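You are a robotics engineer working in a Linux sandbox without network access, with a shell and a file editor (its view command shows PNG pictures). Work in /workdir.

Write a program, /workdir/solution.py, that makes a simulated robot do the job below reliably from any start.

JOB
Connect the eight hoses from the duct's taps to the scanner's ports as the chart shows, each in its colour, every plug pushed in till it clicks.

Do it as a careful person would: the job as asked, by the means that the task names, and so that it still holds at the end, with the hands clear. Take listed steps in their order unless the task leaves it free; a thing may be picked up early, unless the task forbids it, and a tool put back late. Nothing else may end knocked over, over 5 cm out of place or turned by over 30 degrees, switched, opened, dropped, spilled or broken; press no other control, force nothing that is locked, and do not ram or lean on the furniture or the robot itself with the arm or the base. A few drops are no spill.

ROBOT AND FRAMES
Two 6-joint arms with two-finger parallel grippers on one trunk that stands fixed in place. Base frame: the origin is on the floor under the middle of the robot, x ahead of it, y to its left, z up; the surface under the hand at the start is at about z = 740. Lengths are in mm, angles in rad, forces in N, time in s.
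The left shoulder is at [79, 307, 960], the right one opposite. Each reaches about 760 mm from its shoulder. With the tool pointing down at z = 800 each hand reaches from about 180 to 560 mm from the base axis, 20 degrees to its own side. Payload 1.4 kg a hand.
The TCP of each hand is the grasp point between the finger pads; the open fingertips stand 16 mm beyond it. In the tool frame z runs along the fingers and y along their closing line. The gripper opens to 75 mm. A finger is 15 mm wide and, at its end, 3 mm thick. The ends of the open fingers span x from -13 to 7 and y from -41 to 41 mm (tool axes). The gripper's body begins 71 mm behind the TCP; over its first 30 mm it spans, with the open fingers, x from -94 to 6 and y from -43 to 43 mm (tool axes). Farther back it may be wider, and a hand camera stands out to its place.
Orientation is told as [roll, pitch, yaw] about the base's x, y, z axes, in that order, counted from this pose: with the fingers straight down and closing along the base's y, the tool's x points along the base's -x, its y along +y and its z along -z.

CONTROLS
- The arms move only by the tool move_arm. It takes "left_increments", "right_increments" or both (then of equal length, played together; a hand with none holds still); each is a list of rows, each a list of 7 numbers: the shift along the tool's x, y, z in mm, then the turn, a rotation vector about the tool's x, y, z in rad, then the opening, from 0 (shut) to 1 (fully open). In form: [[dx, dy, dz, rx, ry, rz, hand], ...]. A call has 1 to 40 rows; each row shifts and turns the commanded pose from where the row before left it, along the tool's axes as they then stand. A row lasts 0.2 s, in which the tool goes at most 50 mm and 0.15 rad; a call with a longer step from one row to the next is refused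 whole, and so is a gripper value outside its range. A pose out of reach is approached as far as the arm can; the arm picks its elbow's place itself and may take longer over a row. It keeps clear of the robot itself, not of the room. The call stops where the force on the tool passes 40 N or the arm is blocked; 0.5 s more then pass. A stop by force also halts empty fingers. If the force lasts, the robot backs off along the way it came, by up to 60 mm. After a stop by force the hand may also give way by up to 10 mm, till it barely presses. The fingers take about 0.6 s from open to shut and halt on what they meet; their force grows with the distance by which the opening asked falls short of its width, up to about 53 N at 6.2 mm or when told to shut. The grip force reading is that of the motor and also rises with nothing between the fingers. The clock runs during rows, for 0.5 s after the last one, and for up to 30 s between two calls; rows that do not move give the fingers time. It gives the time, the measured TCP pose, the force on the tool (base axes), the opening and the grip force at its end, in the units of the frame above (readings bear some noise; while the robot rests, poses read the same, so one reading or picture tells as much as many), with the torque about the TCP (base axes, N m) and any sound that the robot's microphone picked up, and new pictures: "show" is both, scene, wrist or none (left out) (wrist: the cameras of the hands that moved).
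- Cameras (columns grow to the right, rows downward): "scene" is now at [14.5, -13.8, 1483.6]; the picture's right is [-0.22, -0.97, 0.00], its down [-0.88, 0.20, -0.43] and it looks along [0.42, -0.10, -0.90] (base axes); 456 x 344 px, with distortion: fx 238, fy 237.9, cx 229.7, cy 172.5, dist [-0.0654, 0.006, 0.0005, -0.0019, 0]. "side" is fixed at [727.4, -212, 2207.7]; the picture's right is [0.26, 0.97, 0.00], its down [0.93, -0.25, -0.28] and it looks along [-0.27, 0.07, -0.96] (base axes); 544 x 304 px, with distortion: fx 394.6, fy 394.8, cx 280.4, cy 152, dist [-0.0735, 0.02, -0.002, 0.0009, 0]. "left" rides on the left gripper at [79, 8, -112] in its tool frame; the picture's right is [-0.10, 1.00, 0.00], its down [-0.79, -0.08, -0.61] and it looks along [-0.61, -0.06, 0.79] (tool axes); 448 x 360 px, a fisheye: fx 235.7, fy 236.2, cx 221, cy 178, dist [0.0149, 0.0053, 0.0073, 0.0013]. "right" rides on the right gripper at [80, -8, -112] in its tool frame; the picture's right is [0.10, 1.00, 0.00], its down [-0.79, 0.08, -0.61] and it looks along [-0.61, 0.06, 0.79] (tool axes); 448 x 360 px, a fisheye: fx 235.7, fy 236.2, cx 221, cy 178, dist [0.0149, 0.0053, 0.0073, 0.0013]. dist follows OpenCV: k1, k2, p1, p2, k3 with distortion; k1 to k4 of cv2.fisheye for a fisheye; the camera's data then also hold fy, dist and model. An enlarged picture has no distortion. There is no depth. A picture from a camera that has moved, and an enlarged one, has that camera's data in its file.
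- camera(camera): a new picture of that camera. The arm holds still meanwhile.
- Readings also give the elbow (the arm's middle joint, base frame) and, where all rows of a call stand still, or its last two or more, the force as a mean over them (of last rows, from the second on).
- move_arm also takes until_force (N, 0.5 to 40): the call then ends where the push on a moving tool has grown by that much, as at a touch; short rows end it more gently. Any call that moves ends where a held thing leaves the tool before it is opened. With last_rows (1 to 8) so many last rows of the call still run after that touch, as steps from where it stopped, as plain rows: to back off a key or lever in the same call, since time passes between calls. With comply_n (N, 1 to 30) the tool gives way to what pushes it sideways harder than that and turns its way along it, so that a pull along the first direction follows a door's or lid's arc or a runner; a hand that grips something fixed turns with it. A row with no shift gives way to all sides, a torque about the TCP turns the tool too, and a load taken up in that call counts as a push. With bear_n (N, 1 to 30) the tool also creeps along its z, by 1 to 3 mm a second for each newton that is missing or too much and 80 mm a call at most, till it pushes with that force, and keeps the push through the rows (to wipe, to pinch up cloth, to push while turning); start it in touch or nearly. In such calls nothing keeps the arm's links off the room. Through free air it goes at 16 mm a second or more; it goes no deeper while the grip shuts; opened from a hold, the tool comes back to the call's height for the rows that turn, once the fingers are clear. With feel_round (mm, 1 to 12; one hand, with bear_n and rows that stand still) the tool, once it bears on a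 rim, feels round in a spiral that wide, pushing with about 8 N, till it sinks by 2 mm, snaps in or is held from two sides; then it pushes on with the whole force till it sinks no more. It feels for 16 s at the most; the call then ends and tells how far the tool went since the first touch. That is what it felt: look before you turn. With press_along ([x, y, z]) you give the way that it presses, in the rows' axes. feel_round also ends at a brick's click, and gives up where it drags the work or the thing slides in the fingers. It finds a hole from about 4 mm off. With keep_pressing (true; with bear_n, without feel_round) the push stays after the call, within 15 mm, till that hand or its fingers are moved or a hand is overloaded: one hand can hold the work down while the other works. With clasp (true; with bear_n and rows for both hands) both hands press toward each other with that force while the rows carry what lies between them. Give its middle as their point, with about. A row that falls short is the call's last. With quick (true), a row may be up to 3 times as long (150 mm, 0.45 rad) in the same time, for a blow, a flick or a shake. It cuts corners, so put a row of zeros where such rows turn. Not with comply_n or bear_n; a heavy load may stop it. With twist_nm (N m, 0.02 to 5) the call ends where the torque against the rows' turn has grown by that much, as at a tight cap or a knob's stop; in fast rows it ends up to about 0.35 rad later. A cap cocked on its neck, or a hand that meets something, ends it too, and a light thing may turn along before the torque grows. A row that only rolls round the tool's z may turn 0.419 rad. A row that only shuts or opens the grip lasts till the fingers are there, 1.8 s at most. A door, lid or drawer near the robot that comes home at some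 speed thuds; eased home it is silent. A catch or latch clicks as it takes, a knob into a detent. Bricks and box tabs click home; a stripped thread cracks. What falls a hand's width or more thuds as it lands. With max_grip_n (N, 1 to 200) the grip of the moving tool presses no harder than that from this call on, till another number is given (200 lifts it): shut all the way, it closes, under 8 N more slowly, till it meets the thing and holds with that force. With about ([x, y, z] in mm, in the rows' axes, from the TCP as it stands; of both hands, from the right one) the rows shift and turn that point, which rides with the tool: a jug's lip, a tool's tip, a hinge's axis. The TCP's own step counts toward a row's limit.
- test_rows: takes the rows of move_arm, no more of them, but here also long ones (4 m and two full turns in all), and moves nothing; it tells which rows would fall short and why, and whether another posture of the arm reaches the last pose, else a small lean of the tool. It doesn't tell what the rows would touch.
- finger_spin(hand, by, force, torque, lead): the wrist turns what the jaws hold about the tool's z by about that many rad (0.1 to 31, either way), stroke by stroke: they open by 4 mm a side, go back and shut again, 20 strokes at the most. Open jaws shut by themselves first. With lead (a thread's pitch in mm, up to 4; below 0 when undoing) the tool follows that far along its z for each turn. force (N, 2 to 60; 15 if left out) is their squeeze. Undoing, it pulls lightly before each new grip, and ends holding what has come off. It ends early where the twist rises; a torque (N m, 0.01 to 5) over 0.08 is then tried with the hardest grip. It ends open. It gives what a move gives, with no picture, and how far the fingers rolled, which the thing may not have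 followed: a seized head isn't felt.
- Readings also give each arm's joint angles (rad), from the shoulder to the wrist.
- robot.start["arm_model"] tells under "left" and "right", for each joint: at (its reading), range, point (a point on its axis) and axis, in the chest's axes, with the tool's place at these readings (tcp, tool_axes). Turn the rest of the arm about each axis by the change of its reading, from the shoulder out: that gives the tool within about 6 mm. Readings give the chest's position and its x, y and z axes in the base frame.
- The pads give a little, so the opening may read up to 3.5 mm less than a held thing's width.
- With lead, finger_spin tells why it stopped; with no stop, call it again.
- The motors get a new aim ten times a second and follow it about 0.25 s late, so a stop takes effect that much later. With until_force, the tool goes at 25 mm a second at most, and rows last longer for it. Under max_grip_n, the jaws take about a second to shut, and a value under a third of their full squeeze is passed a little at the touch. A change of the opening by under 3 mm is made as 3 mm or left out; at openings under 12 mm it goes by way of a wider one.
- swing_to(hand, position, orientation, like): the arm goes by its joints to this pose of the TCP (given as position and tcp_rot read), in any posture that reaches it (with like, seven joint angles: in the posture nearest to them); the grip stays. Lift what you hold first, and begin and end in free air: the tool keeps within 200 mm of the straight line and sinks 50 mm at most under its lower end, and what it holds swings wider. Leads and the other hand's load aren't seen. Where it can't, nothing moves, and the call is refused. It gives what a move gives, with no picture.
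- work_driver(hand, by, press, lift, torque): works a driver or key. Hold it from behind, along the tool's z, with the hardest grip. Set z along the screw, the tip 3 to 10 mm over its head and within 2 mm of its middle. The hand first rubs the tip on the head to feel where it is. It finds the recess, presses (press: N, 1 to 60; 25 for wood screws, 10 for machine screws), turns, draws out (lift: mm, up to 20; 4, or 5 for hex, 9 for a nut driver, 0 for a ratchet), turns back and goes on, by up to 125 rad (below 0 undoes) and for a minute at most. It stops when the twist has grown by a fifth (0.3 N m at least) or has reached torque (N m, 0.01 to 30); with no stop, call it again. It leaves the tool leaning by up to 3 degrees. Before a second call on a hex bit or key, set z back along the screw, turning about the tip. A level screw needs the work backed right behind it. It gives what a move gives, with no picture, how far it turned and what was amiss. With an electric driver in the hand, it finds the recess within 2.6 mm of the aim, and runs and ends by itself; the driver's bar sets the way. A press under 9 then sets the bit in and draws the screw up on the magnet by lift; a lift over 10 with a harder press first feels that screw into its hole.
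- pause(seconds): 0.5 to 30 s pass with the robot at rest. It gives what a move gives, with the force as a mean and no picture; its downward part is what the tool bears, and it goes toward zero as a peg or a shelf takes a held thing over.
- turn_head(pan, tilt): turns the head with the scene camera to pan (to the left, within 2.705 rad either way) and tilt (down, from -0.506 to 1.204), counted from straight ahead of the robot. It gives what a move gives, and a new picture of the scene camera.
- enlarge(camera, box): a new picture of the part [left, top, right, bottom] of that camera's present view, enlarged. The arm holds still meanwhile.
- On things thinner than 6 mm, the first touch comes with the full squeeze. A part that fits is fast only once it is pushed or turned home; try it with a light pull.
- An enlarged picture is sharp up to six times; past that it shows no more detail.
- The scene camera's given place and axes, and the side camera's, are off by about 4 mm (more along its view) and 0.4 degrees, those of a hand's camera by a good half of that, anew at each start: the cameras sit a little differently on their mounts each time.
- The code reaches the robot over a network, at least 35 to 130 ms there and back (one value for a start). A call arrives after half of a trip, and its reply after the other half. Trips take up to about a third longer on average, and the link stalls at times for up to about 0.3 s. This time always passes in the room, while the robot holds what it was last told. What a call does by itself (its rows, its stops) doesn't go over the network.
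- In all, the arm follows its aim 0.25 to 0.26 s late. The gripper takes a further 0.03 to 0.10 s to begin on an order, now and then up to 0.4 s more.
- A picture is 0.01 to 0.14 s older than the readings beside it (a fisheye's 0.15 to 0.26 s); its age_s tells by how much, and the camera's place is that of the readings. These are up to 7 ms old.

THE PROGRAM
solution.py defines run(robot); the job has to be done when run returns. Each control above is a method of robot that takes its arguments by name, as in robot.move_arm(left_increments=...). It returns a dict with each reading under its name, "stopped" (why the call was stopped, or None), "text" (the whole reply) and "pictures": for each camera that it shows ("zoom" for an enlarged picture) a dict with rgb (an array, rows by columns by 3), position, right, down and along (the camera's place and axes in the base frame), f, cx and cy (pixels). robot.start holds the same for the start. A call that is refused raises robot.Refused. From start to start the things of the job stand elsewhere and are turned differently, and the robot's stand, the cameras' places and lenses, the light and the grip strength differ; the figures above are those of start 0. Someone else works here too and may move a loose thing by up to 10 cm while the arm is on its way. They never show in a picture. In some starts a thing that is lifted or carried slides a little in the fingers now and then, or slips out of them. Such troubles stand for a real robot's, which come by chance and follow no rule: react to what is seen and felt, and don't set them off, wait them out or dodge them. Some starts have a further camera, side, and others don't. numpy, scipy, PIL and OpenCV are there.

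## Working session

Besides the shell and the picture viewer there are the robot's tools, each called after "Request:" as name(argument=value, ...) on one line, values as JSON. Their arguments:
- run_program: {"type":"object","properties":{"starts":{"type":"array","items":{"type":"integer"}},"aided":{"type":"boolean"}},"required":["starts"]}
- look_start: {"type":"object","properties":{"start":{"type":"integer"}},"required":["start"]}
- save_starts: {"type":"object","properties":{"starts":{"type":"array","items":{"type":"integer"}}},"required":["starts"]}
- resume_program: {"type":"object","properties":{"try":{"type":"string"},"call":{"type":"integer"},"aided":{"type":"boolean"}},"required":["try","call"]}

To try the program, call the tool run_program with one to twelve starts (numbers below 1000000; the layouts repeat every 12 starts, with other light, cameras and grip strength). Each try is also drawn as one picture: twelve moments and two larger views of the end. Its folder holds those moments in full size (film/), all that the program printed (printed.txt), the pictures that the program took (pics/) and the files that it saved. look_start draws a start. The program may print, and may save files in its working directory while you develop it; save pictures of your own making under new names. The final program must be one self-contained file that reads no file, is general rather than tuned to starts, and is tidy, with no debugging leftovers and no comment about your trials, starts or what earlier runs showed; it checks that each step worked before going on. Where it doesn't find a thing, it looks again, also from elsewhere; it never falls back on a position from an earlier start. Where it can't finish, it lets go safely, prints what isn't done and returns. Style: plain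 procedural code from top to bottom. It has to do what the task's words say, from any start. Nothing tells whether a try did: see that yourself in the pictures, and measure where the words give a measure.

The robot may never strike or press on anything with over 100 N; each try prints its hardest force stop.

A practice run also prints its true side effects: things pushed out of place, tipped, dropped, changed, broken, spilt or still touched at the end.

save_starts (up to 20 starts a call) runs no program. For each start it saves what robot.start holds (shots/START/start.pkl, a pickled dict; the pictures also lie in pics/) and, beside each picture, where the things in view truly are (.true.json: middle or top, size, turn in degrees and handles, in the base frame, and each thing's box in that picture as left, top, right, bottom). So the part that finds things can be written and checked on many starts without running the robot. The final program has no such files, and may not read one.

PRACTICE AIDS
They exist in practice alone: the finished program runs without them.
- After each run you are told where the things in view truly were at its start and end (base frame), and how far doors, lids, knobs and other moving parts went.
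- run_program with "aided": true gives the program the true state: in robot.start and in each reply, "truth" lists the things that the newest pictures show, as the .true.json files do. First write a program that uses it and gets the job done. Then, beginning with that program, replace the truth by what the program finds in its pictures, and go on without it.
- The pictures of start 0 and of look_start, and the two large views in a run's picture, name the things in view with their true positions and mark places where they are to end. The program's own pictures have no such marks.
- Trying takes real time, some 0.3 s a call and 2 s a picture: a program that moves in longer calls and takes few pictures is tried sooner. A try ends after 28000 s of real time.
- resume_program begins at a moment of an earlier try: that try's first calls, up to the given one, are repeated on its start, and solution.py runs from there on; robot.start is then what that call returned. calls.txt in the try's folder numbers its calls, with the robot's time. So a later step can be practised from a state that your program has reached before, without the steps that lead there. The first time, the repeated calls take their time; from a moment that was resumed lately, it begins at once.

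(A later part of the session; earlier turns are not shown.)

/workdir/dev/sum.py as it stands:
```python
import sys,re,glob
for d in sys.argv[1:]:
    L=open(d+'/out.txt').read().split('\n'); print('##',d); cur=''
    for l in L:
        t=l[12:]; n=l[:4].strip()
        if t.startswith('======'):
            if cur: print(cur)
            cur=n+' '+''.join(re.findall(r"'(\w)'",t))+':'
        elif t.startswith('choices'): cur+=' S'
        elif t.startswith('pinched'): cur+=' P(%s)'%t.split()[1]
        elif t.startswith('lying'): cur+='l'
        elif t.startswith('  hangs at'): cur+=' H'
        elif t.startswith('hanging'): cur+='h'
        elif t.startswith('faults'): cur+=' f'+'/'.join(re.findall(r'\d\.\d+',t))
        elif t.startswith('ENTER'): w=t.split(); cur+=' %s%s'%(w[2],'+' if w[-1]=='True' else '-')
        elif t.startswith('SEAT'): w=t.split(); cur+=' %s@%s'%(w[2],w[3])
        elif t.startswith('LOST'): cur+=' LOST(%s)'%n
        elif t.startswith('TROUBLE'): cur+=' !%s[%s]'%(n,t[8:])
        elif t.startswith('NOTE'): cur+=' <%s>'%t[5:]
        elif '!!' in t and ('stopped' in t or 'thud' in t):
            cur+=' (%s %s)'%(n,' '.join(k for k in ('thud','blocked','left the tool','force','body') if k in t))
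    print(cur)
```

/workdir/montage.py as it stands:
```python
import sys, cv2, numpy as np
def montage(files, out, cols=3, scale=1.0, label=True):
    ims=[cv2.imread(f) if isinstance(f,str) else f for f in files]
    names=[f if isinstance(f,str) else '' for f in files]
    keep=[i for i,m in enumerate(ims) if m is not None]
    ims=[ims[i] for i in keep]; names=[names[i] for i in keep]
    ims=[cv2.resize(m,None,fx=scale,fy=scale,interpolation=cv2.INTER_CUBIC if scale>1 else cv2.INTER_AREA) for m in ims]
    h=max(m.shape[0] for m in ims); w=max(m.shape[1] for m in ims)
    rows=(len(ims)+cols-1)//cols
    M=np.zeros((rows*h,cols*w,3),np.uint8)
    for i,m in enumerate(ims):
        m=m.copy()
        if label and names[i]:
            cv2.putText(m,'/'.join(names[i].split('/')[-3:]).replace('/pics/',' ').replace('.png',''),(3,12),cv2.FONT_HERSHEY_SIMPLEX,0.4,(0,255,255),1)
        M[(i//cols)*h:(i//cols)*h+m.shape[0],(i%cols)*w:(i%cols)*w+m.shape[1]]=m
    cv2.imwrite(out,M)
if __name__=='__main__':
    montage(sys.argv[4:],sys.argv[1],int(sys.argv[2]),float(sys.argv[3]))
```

Request:
run_program(starts=[21,12,14], aided=true)

```text
start 21: the program ran to its end; ended at 810 s after 437 calls; force stops 0; side effects: red test hose a on the floor; red test hose b on the floor; red test hose a on the floor; red test hose b on the floor; red test hose a on the floor; red test hose b on the floor; picture: runs/036_start21/film.png
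truly, at the start (base frame, mm): red test hose middle [294.0, 406.0, 744.0]; red hose plug middle [300.0, 303.0, 747.0], turned -165.0 degrees; red hose plug middle [341.0, 314.0, 747.0], turned -165.0 degrees; red test hose middle [413.0, 427.0, 744.0]; red hose plug middle [401.0, 325.0, 747.0], turned -175.0 degrees; red hose plug middle [443.0, 329.0, 747.0], turned -175.0 degrees; red test hose middle [533.0, 333.0, 748.0]; red hose plug middle [467.0, 262.0, 748.0], turned -48.0 degrees; red hose plug middle [495.0, 241.0, 747.0], turned -18.0 degrees; red test hose middle [579.0, 315.0, 744.0]; red hose plug middle [622.0, 224.0, 747.0], turned -142.0 degrees; red hose plug middle [656.0, 244.0, 747.0], turned -143.0 degrees; blue test hose middle [373.0, -323.0, 744.0]; blue hose plug middle [308.0, -244.0, 747.0], turned 29.0 degrees; blue hose plug middle [344.0, -224.0, 747.0], turned 28.0 degrees; blue test hose middle [409.0, -424.0, 746.0]
truly, at the end (base frame, mm): red test hose middle [38.0, 830.0, 8.0]; red hose plug middle [-81.0, 807.0, 8.0], turned 115.0 degrees; red hose plug middle [42.0, 714.0, 10.0], turned 174.0 degrees; red test hose middle [-7.0, 886.0, 7.0]; red hose plug middle [3.0, 789.0, 10.0], turned -17.0 degrees; red hose plug middle [-44.0, 786.0, 7.0], turned -10.0 degrees; red test hose middle [-42.0, 827.0, 28.0]; red hose plug middle [-36.0, 733.0, 9.0], turned -169.0 degrees; red hose plug middle [-60.0, 736.0, 8.0], turned 148.0 degrees; red test hose middle [-23.0, 850.0, 24.0]; red hose plug middle [-90.0, 776.0, 7.0], turned -39.0 degrees; red hose plug middle [-62.0, 772.0, 10.0], turned 41.0 degrees; blue test hose middle [14.0, -878.0, 9.0]; blue hose plug middle [-13.0, -786.0, 8.0], turned -142.0 degrees; blue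 hose plug middle [-60.0, -801.0, 7.0], turned -149.0 degrees; blue test hose middle [4.0, -852.0, 7.0]
red 4
blue 4

start 12: the program ran to its end; ended at 744 s after 425 calls; force stops 0; side effects: red test hose a on the floor; red test hose b on the floor; red test hose a on the floor; red test hose b on the floor; red test hose a on the floor; red test hose b on the floor; picture: runs/036_start12/film.png
truly, at the start (base frame, mm): red test hose middle [361.0, 207.0, 744.0]; red hose plug middle [313.0, 116.0, 747.0], turned 165.0 degrees; red hose plug middle [354.0, 104.0, 747.0], turned 164.0 degrees; red test hose middle [519.0, 147.0, 744.0]; red hose plug middle [442.0, 79.0, 747.0], turned 143.0 degrees; red hose plug middle [476.0, 54.0, 747.0], turned 143.0 degrees; red test hose middle [452.0, 288.0, 744.0]; red hose plug middle [477.0, 189.0, 747.0], turned -153.0 degrees; red hose plug middle [516.0, 208.0, 747.0], turned -153.0 degrees; red test hose middle [552.0, 238.0, 745.0]; red hose plug middle [591.0, 142.0, 747.0], turned -147.0 degrees; red hose plug middle [630.0, 171.0, 747.0], turned -143.0 degrees; blue test hose middle [347.0, -593.0, 744.0]; blue hose plug middle [300.0, -502.0, 747.0], turned 16.0 degrees; blue hose plug middle [340.0, -490.0, 747.0], turned 16.0 degrees; blue test hose middle [416.0, -480.0, 744.0]
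truly, at the end (base frame, mm): red test hose middle [-49.0, 888.0, 4.0]; red hose plug middle [-124.0, 814.0, 7.0], turned 144.0 degrees; red hose plug middle [-93.0, 802.0, 8.0], turned 142.0 degrees; red test hose middle [-34.0, 893.0, 20.0]; red hose plug middle [-50.0, 793.0, 9.0], turned -177.0 degrees; red hose plug middle [-25.0, 799.0, 8.0], turned 157.0 degrees; red test hose middle [-52.0, 879.0, 10.0]; red hose plug middle [9.0, 797.0, 10.0], turned 11.0 degrees; red hose plug middle [-77.0, 768.0, 9.0], turned -2.0 degrees; red test hose middle [-53.0, 873.0, 14.0]; red hose plug middle [-6.0, 786.0, 10.0], turned 6.0 degrees; red hose plug middle [-60.0, 767.0, 8.0], turned 8.0 degrees; blue test hose middle [-3.0, -866.0, 7.0]; blue hose plug middle [-23.0, -780.0, 18.0], turned -150.0 degrees; blue hose plug middle [-4.0, -765.0, 8.0], turned 172.0 degrees; blue test hose middle [12.0, -854.0, 5.0]
red 4
blue 2

start 14: the program ran to its end; ended at 740 s after 416 calls; force stops 1, the hardest at 51 N; side effects: red test hose a on the floor; red test hose b on the floor; red test hose a on the floor; red test hose b on the floor; red test hose a on the floor; red test hose b on the floor; picture: runs/036_start14/film.png
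truly, at the start (base frame, mm): red test hose middle [264.0, 233.0, 744.0]; red hose plug middle [202.0, 151.0, 747.0], turned 155.0 degrees; red hose plug middle [240.0, 133.0, 747.0], turned 155.0 degrees; red test hose middle [360.0, 273.0, 744.0]; red hose plug middle [290.0, 198.0, 747.0], turned 149.0 degrees; red hose plug middle [326.0, 176.0, 747.0], turned 149.0 degrees; red test hose middle [427.0, 160.0, 744.0]; red hose plug middle [362.0, 84.0, 747.0], turned 145.0 degrees; red hose plug middle [396.0, 60.0, 747.0], turned 145.0 degrees; red test hose middle [513.0, 234.0, 744.0]; red hose plug middle [455.0, 149.0, 747.0], turned 157.0 degrees; red hose plug middle [494.0, 133.0, 747.0], turned 157.0 degrees; blue test hose middle [208.0, -518.0, 745.0]; blue hose plug middle [209.0, -422.0, 749.0], turned -176.0 degrees; blue hose plug middle [272.0, -443.0, 752.0], turned 134.0 degrees; blue test hose middle [294.0, -469.0, 744.0]
truly, at the end (base frame, mm): red test hose middle [-60.0, 889.0, 7.0]; red hose plug middle [-38.0, 794.0, 10.0], turned -9.0 degrees; red hose plug middle [-72.0, 785.0, 8.0], turned 5.0 degrees; red test hose middle [-50.0, 861.0, 6.0]; red hose plug middle [-119.0, 768.0, 7.0], turned 159.0 degrees; red hose plug middle [10.0, 764.0, 9.0], turned -162.0 degrees; red test hose middle [-1.0, 861.0, 12.0]; red hose plug middle [-25.0, 765.0, 7.0], turned 171.0 degrees; red hose plug middle [-13.0, 765.0, 20.0], turned 142.0 degrees; red test hose middle [368.0, 343.0, 745.0]; red hose plug middle [389.0, 247.0, 747.0], turned 5.0 degrees; red hose plug middle [412.0, 257.0, 749.0], turned 35.0 degrees; blue test hose middle [3.0, -846.0, 12.0]; blue hose plug middle [-30.0, -741.0, 9.0], turned 2.0 degrees; blue hose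 plug middle [51.0, -753.0, 8.0], turned 0.0 degrees; blue test hose middle [20.0, -847.0, 9.0]
red 3
blue 4
```

```bash
cd /workdir; python3 dev/sum.py runs/036_start* | cut -c1-900; python3 montage.py tmp/m.png 10 0.38 $(ls runs/036_start12/*_table.jpg) $(ls runs/036_start14/*_table.jpg)
```

```text
## runs/036_start12
13 XY: Slll <got 0.48> (32 thud) Slll <got 0.43> (53 thud) Sll !65[the plug lies too near the rig] Sll !78[the plug lies too near the rig] S P(3.4) Slll <got 0.53> (120 thud) S P(3.8) S P(3.4) Slll <got 0.66> (181 thud)
181 XY: Slll <got 0.59> (202 thud) Sllll <got 0.57> (226 thud) S P(3.4) S P(3.4) S P(3.4) S P(3.4) S P(3.0) S P(3.4) S P(3.8) S P(3.4) S P(3.4) S P(3.8)
## runs/036_start14
13 XY: Slll <got 0.80> (32 thud) Slll <got 0.54> (53 thud) S P(3.4) S P(3.7) S P(4.1) S P(2.7) S P(3.7) S P(3.1) S P(3.7) S P(3.1) Sll (226 force) !226[an arm was held up] Slll <got 0.80> (248 thud)
248 XY: Slll <got 0.35> (269 thud) Slll <got 0.43> (290 thud) Sllllll !313[the fingers do not get down to the plug] Slll <got 0.65> (335 thud) S P(3.4) S P(3.1) S P(3.1) Slll <got 0.55> (416 thud)
## runs/036_start21
13 XY: Slll <got 0.52> (32 thud) Slll <got 0.50> (53 thud) Slll <got 1.28> (74 thud) Slllll !94[a place is out of reach] S P(4.0) S P(3.6) S P(3.6) Slll <got 0.52> (176 thud)
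176 XY: S P(3.2) S P(4.0) Sllll <got 0.66> (240 thud) Sllll <got 0.64> (264 thud) S P(3.2) S P(4.0) Sllll <got 0.57> (328 thud) S P(3.2) S P(3.2) Sllllll !391[the fingers do not get down to the plug] Sllllll !415[the fingers do not get down to the plug] Slll <got 0.68> (437 thud)
```

View /workdir/tmp/m.png

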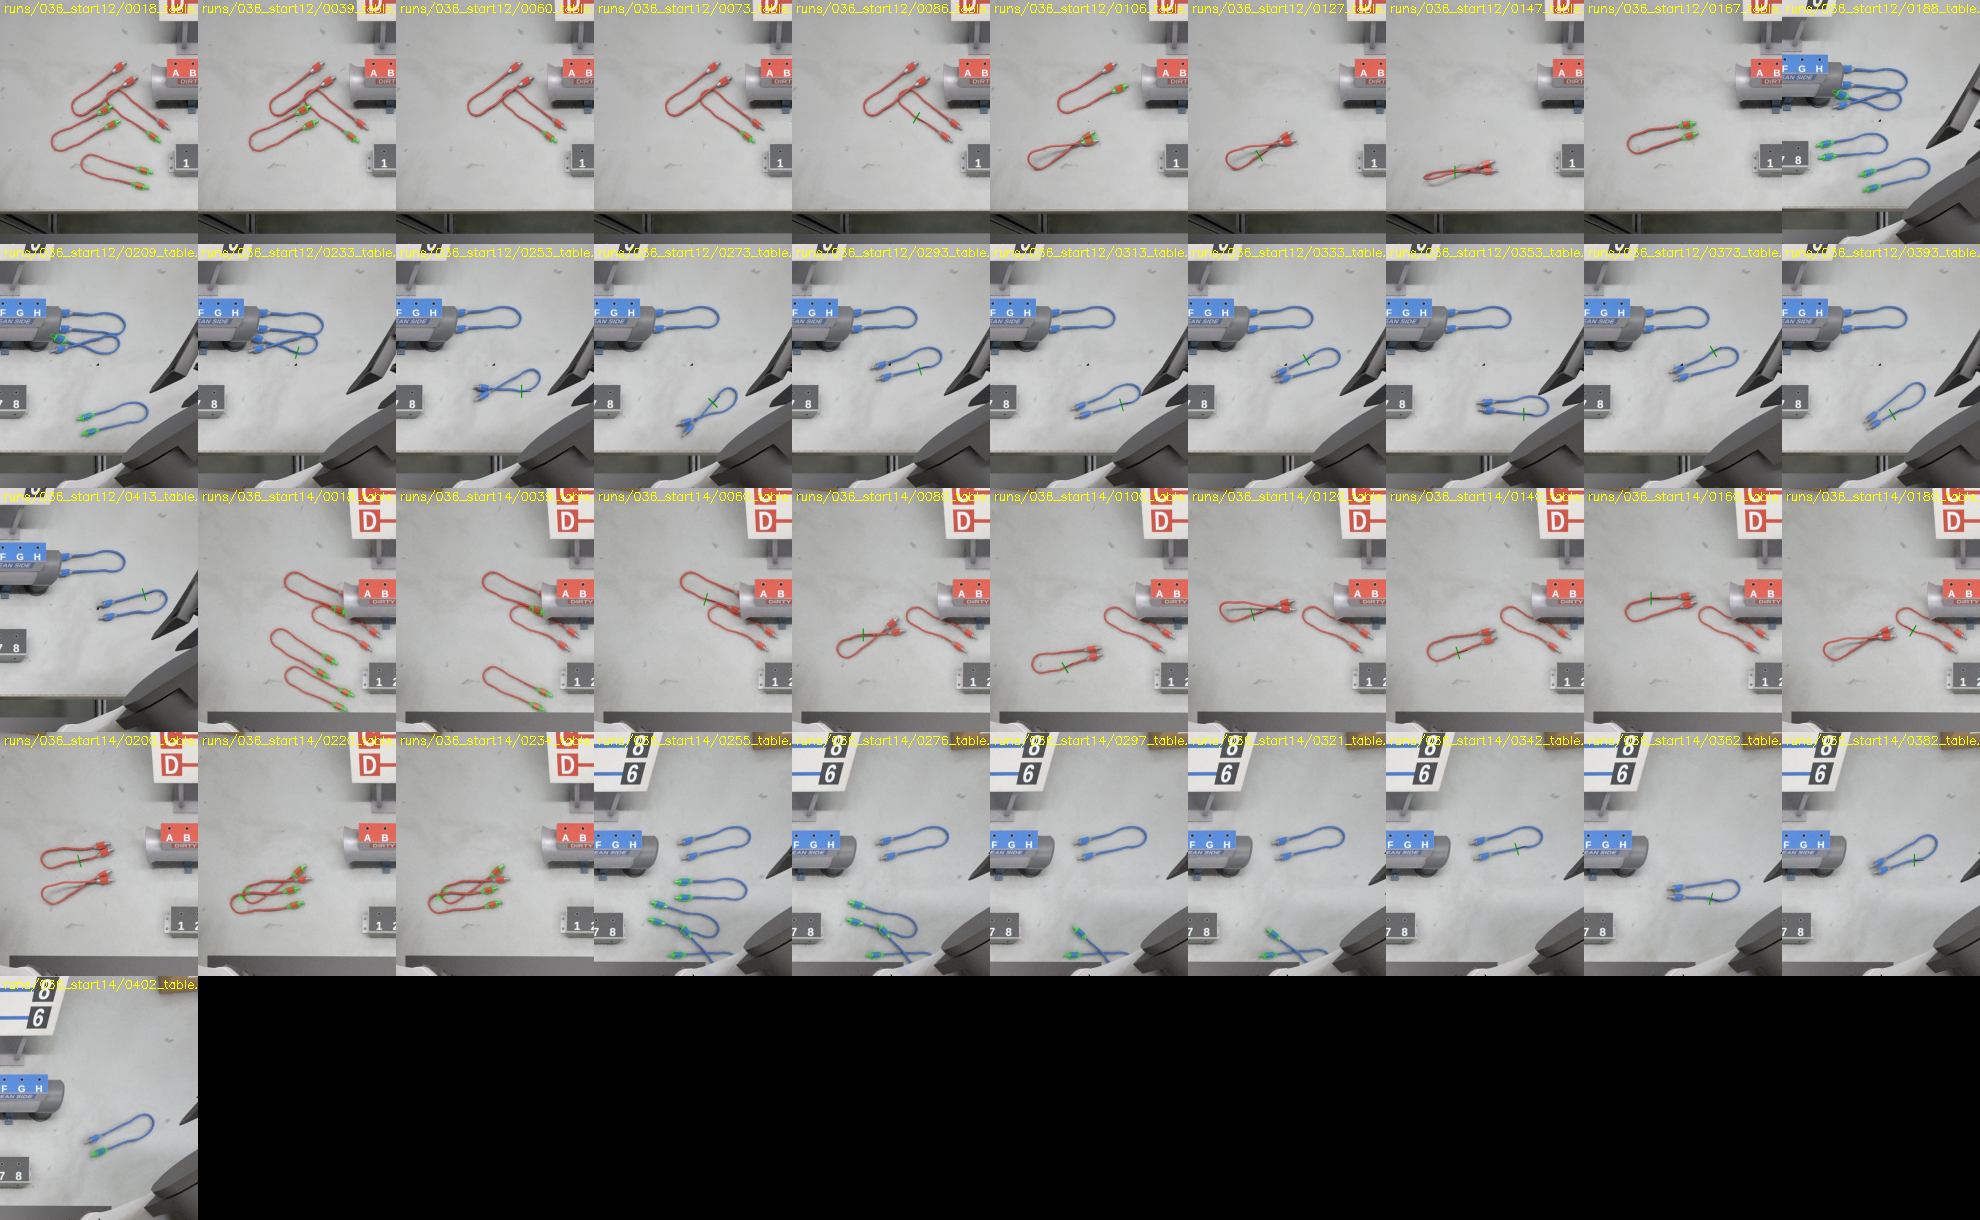

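```bash
cd /workdir; awk '$1>=220 && $1<=228' runs/036_start14/out.txt | cut -c1-220; awk '$1>=297 && $1<=313' runs/036_start14/out.txt | cut -c1-160;  awk '($1>=374 && $1<=415) || ($1>=60 && $1<=95)' runs/036_start21/out.txt | grep -v parked | cut -c1-160; python3 montage.py tmp/m.png 6 0.7 runs/036_start14/022[35]_lying.jpg runs/036_start14/03{02,13}_lying.jpg runs/036_start21/0{391,415}_lying.jpg runs/036_start21/007?_held.jpg runs/036_start21/006?_lying.jpg  runs/036_start21/0094_lying.jpg runs/036_start21/037?_table.jpg
```

```text
 220  392.7 choices (335 263 b286 s6: 0.7) (365 394 b144 s6: 6.1) (374 273 b283 s0: 6.4) (424 252 b312 s-12: 16.4)
 223  403.1 lying l [320. 265. 740.] pin 2.2 y 12.3 dep 89.5 th 54.9 side 5.7 roll -6 mis 0.00 q 0.00 w 32.3
 225  405.5 lying l [325. 267. 740.] pin 9.0 y -4.6 dep 29.7 th 58.5 side 5.2 roll 7 mis 0.00 q 0.89 w 32.3
 226  405.5   !! move_arm ['stopped in row 3 (left hand): the force on the tool passed its limit at 51 N (the readings are from after the stop); the commanded pose is now the measured one']
 226  407.2 TROUBLE an arm was held up
 297  548.8 choices (204 -444 b93 s0: 2.0) (262 -461 b47 s6: 2.1)
 300  557.5 lying r [ 194. -441.  738.] pin 11.8 y -8.4 dep 90.3 th 54.2 side -2.4 roll 0 mis 0.00 q 0.00 w 31.6
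 302  559.7 lying r [ 192. -437.  737.] pin 11.1 y -0.5 dep 34.4 th 57.9 side 0.2 roll 0 mis 0.00 q 0.88 w 31.6
 304  561.7 lying r [ 191. -436.  737.] pin 9.4 y -1.9 dep 20.6 th 57.4 side -0.1 roll -0 mis 0.00 q 0.89 w 31.6
 307  564.8 lying r [ 191. -435.  736.] pin 9.0 y -1.2 dep 20.8 th 57.3 side -0.1 roll -0 mis 0.00 q 0.92 w 31.6
 310  567.9 lying r [ 190. -433.  737.] pin 7.2 y 0.5 dep 18.8 th 58.1 side 0.7 roll -0 mis 0.00 q 0.88 w 31.3
 313  570.9 lying r [ 193. -428.  737.] pin 7.3 y 4.7 dep 15.7 th 60.2 side 4.3 roll 1 mis 0.00 q 0.89 w 31.3
 313  570.9 TROUBLE the fingers do not get down to the plug
  60  104.7 choices (648 247 b307 s-12: 2.4)
  63  116.0 lying l [658. 253. 748.] pin 8.7 y -12.4 dep 74.4 th 54.2 side -16.6 roll 5 mis 0.00 q 0.00 w 31.7
  65  118.6 lying l [658. 253. 751.] pin 8.0 y 1.3 dep 31.7 th 57.1 side -12.3 roll 2 mis 0.00 q 0.87 w 31.7
  67  120.8 lying l [658. 256. 750.] pin 4.2 y -1.4 dep 14.0 th 55.2 side -11.7 roll 1 mis 0.00 q 0.87 w 31.7
  70  123.8 held l [656. 256. 760.] pin 3.3 y -0.6 dep 4.0 th 40.2 side -6.9 roll -1 mis 0.08 q 0.61 w 15.1
  72  134.8 NOTE got 1.28
  74  141.2   !! move_arm ['heard: thud']
  81  149.9 choices (492 297 b253 s6: 2.7) (467 266 b236 s12: 6.2) (493 252 b264 s12: 8.8)
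  84  157.6 lying l [474. 270. 743.] pin 39.9 y 12.5 dep 85.1 th 59.2 side 18.9 roll 5 mis 0.00 q 0.00 w 32.4
  86  160.4 lying l [472. 268. 744.] pin 9.4 y -0.2 dep 33.6 th 62.1 side 6.9 roll 2 mis 0.00 q 0.93 w 32.4
  88  162.9 lying l [472. 270. 744.] pin 6.2 y 1.5 dep 20.4 th 59.5 side 6.0 roll 4 mis 0.00 q 0.88 w 32.4
  91  166.4 lying l [473. 270. 743.] pin 6.8 y 3.2 dep 20.4 th 59.0 side 6.4 roll 5 mis 0.00 q 0.89 w 32.4
  92  168.7   move l [476. 277. 760.] err [9.3 0.9 1.3] [ 0.4 -2.7  0.3] sag [ -1  30 -13  18  11  -6] F [-5.0, -2.4, 5.2]
  93  170.1   move l [476. 277. 754.] err [11.5  1.9  6.5] [ 0.4 -3.   0.2] sag [-1 30  4 30 16 -7] F [-2.5, -1.3, 10.1]
  94  170.1 lying l [479. 275. 744.] pin 6.8 y 6.5 dep 17.4 th 61.7 side 9.3 roll 8 mis 0.00 q 0.90 w 32.4
  94  170.1 TROUBLE a place is out of reach
 375  709.7 choices (337 -323 b77 s0: 2.3) (364 -330 b87 s0: 4.6)
 378  716.9 lying r [ 331. -329.  740.] pin 2.8 y -5.2 dep 87.9 th 54.4 side -6.5 roll -1 mis 0.00 q 0.00 w 31.7
 380  719.5 lying r [ 326. -326.  740.] pin 9.3 y -8.0 dep 33.0 th 56.2 side -0.9 roll 5 mis 0.00 q 0.84 w 31.7
 381  721.7   move r [ 325. -333.  752.] err [ 4.   1.6 13.6] [ 2.  -1.3 -0.9] sag [  4  16  -1 -11 -30   1] F [-1.1, -0.8, 6.9]
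 382  721.7 lying r [ 324. -324.  739.] pin 5.4 y -5.8 dep 27.1 th 52.9 side -0.9 roll 4 mis 0.00 q 0.87 w 31.7
 383  723.8   move r [ 324. -331.  757.] err [ 6.2 -0.2  9. ] [ 2.1 -1.6 -0.7] sag [ 10  20  11 -27 -30  -6] F [-0.1, -3.7, 8.0]
 384  725.0   move r [ 324. -331.  751.] err [ 7.1  0.9 13.2] [ 2.2 -1.7 -1. ] sag [ 17  30  18 -30 -30  -7] F [-3.0, -6.1, 13.1]
 385  725.0 lying r [ 326. -325.  738.] pin 4.8 y -6.1 dep 26.3 th 55.4 side -1.7 roll 5 mis 0.00 q 0.89 w 31.7
 386  727.1   move r [ 325. -331.  756.] err [6.6 4.6 9. ] [ 3.1 -2.  -1.1] sag [ 20  30  20 -30 -30  -7] F [-2.0, -5.1, 12.6]
 387  728.6   move r [ 325. -331.  750.] err [ 6.5  5.5 13.7] [ 3.3 -2.2 -1.1] sag [ 24  30  19 -30 -30  -7] F [-2.3, -6.2, 15.7]
 388  728.6 lying r [ 327. -324.  738.] pin 2.1 y -6.2 dep 25.9 th 57.4 side -0.1 roll 3 mis 0.00 q 0.86 w 31.7
 389  730.8   move r [ 326. -329.  757.] err [6.9 6.4 8.4] [ 2.8 -2.6 -0.4] sag [ 23  30  17 -25 -30 -10] F [-0.5, -6.7, 12.1]
 390  732.3   move r [ 326. -329.  751.] err [ 7.1  6.7 13.8] [ 3.4 -2.3 -0.6] sag [ 23  30  19 -30 -30 -14] F [-3.2, -4.1, 16.2]
 391  732.3 lying r [ 327. -323.  739.] pin 1.1 y -7.1 dep 25.7 th 57.9 side -1.6 roll 4 mis 0.00 q 0.87 w 31.7
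 391  732.3 TROUBLE the fingers do not get down to the plug
 392  735.4   move r [ 333. -323. 1010.] err [  2.2   2.3 -17.3] [-0.2  2.5  0.9] sag [  5   2   6  -9 -14  -6] F [0.0, -1.1, -0.6]
 399  742.5 choices (337 -319 b78 s0: 3.9) (366 -320 b86 s0: 6.0)
 402  749.7 lying r [ 332. -325.  741.] pin 1.8 y -2.7 dep 87.2 th 53.8 side -5.7 roll -5 mis 0.00 q 0.00 w 31.7
 404  752.2 lying r [ 326. -323.  740.] pin 7.4 y -7.9 dep 33.9 th 55.2 side -0.8 roll 5 mis 0.00 q 0.85 w 31.7
 405  754.5   move r [ 325. -330.  752.] err [ 4.4  1.4 13.6] [ 2.5 -1.1 -1.1] sag [  3  19   3 -17 -30   0] F [0.3, -1.1, 6.8]
 406  754.5 lying r [ 325. -321.  738.] pin 6.2 y -6.1 dep 28.0 th 50.8 side -0.9 roll 4 mis 0.00 q 0.84 w 31.7
 407  756.8   move r [ 324. -327.  756.] err [ 7.1 -0.   9.3] [ 2.2 -2.  -0.8] sag [ 11  26  12 -27 -30  -7] F [-0.9, -3.4, 9.2]
 408  758.1   move r [ 324. -327.  750.] err [ 7.3  0.9 14. ] [ 2.5 -2.1 -0.9] sag [ 22  30  22 -30 -30 -14] F [-3.2, -5.7, 17.1]
 409  758.1 lying r [ 326. -320.  738.] pin 6.9 y -6.8 dep 26.3 th 56.5 side -1.4 roll 3 mis 0.00 q 0.87 w 31.7
 410  760.4   move r [ 325. -325.  756.] err [7.  4.2 9. ] [ 2.9 -2.4 -1. ] sag [ 26  30  21 -27 -30 -15] F [-1.2, -6.3, 12.2]
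 411  761.8   move r [ 325. -325.  750.] err [ 7.8  5.  14.4] [ 3.3 -1.9 -0.9] sag [ 27  30  29 -30 -30 -15] F [-3.5, -6.8, 16.4]
 412  761.8 lying r [ 326. -316.  738.] pin 5.9 y -8.3 dep 26.5 th 56.7 side -2.5 roll 4 mis 0.00 q 0.87 w 31.7
 413  764.1   move r [ 326. -321.  756.] err [7.5 5.5 8.7] [ 3.  -2.3 -1.2] sag [ 29  30  27 -25 -30 -11] F [-0.2, -7.0, 14.6]
 414  765.6   move r [ 326. -321.  750.] err [ 8.4  6.3 14.1] [ 3.1 -2.6 -0.7] sag [ 28  30  28 -30 -30 -12] F [-2.9, -6.1, 16.9]
 415  765.6 lying r [ 325. -310.  738.] pin 6.6 y -10.4 dep 26.0 th 56.7 side -2.5 roll 2 mis 0.00 q 0.85 w 31.7
 415  765.6 TROUBLE the fingers do not get down to the plug
```

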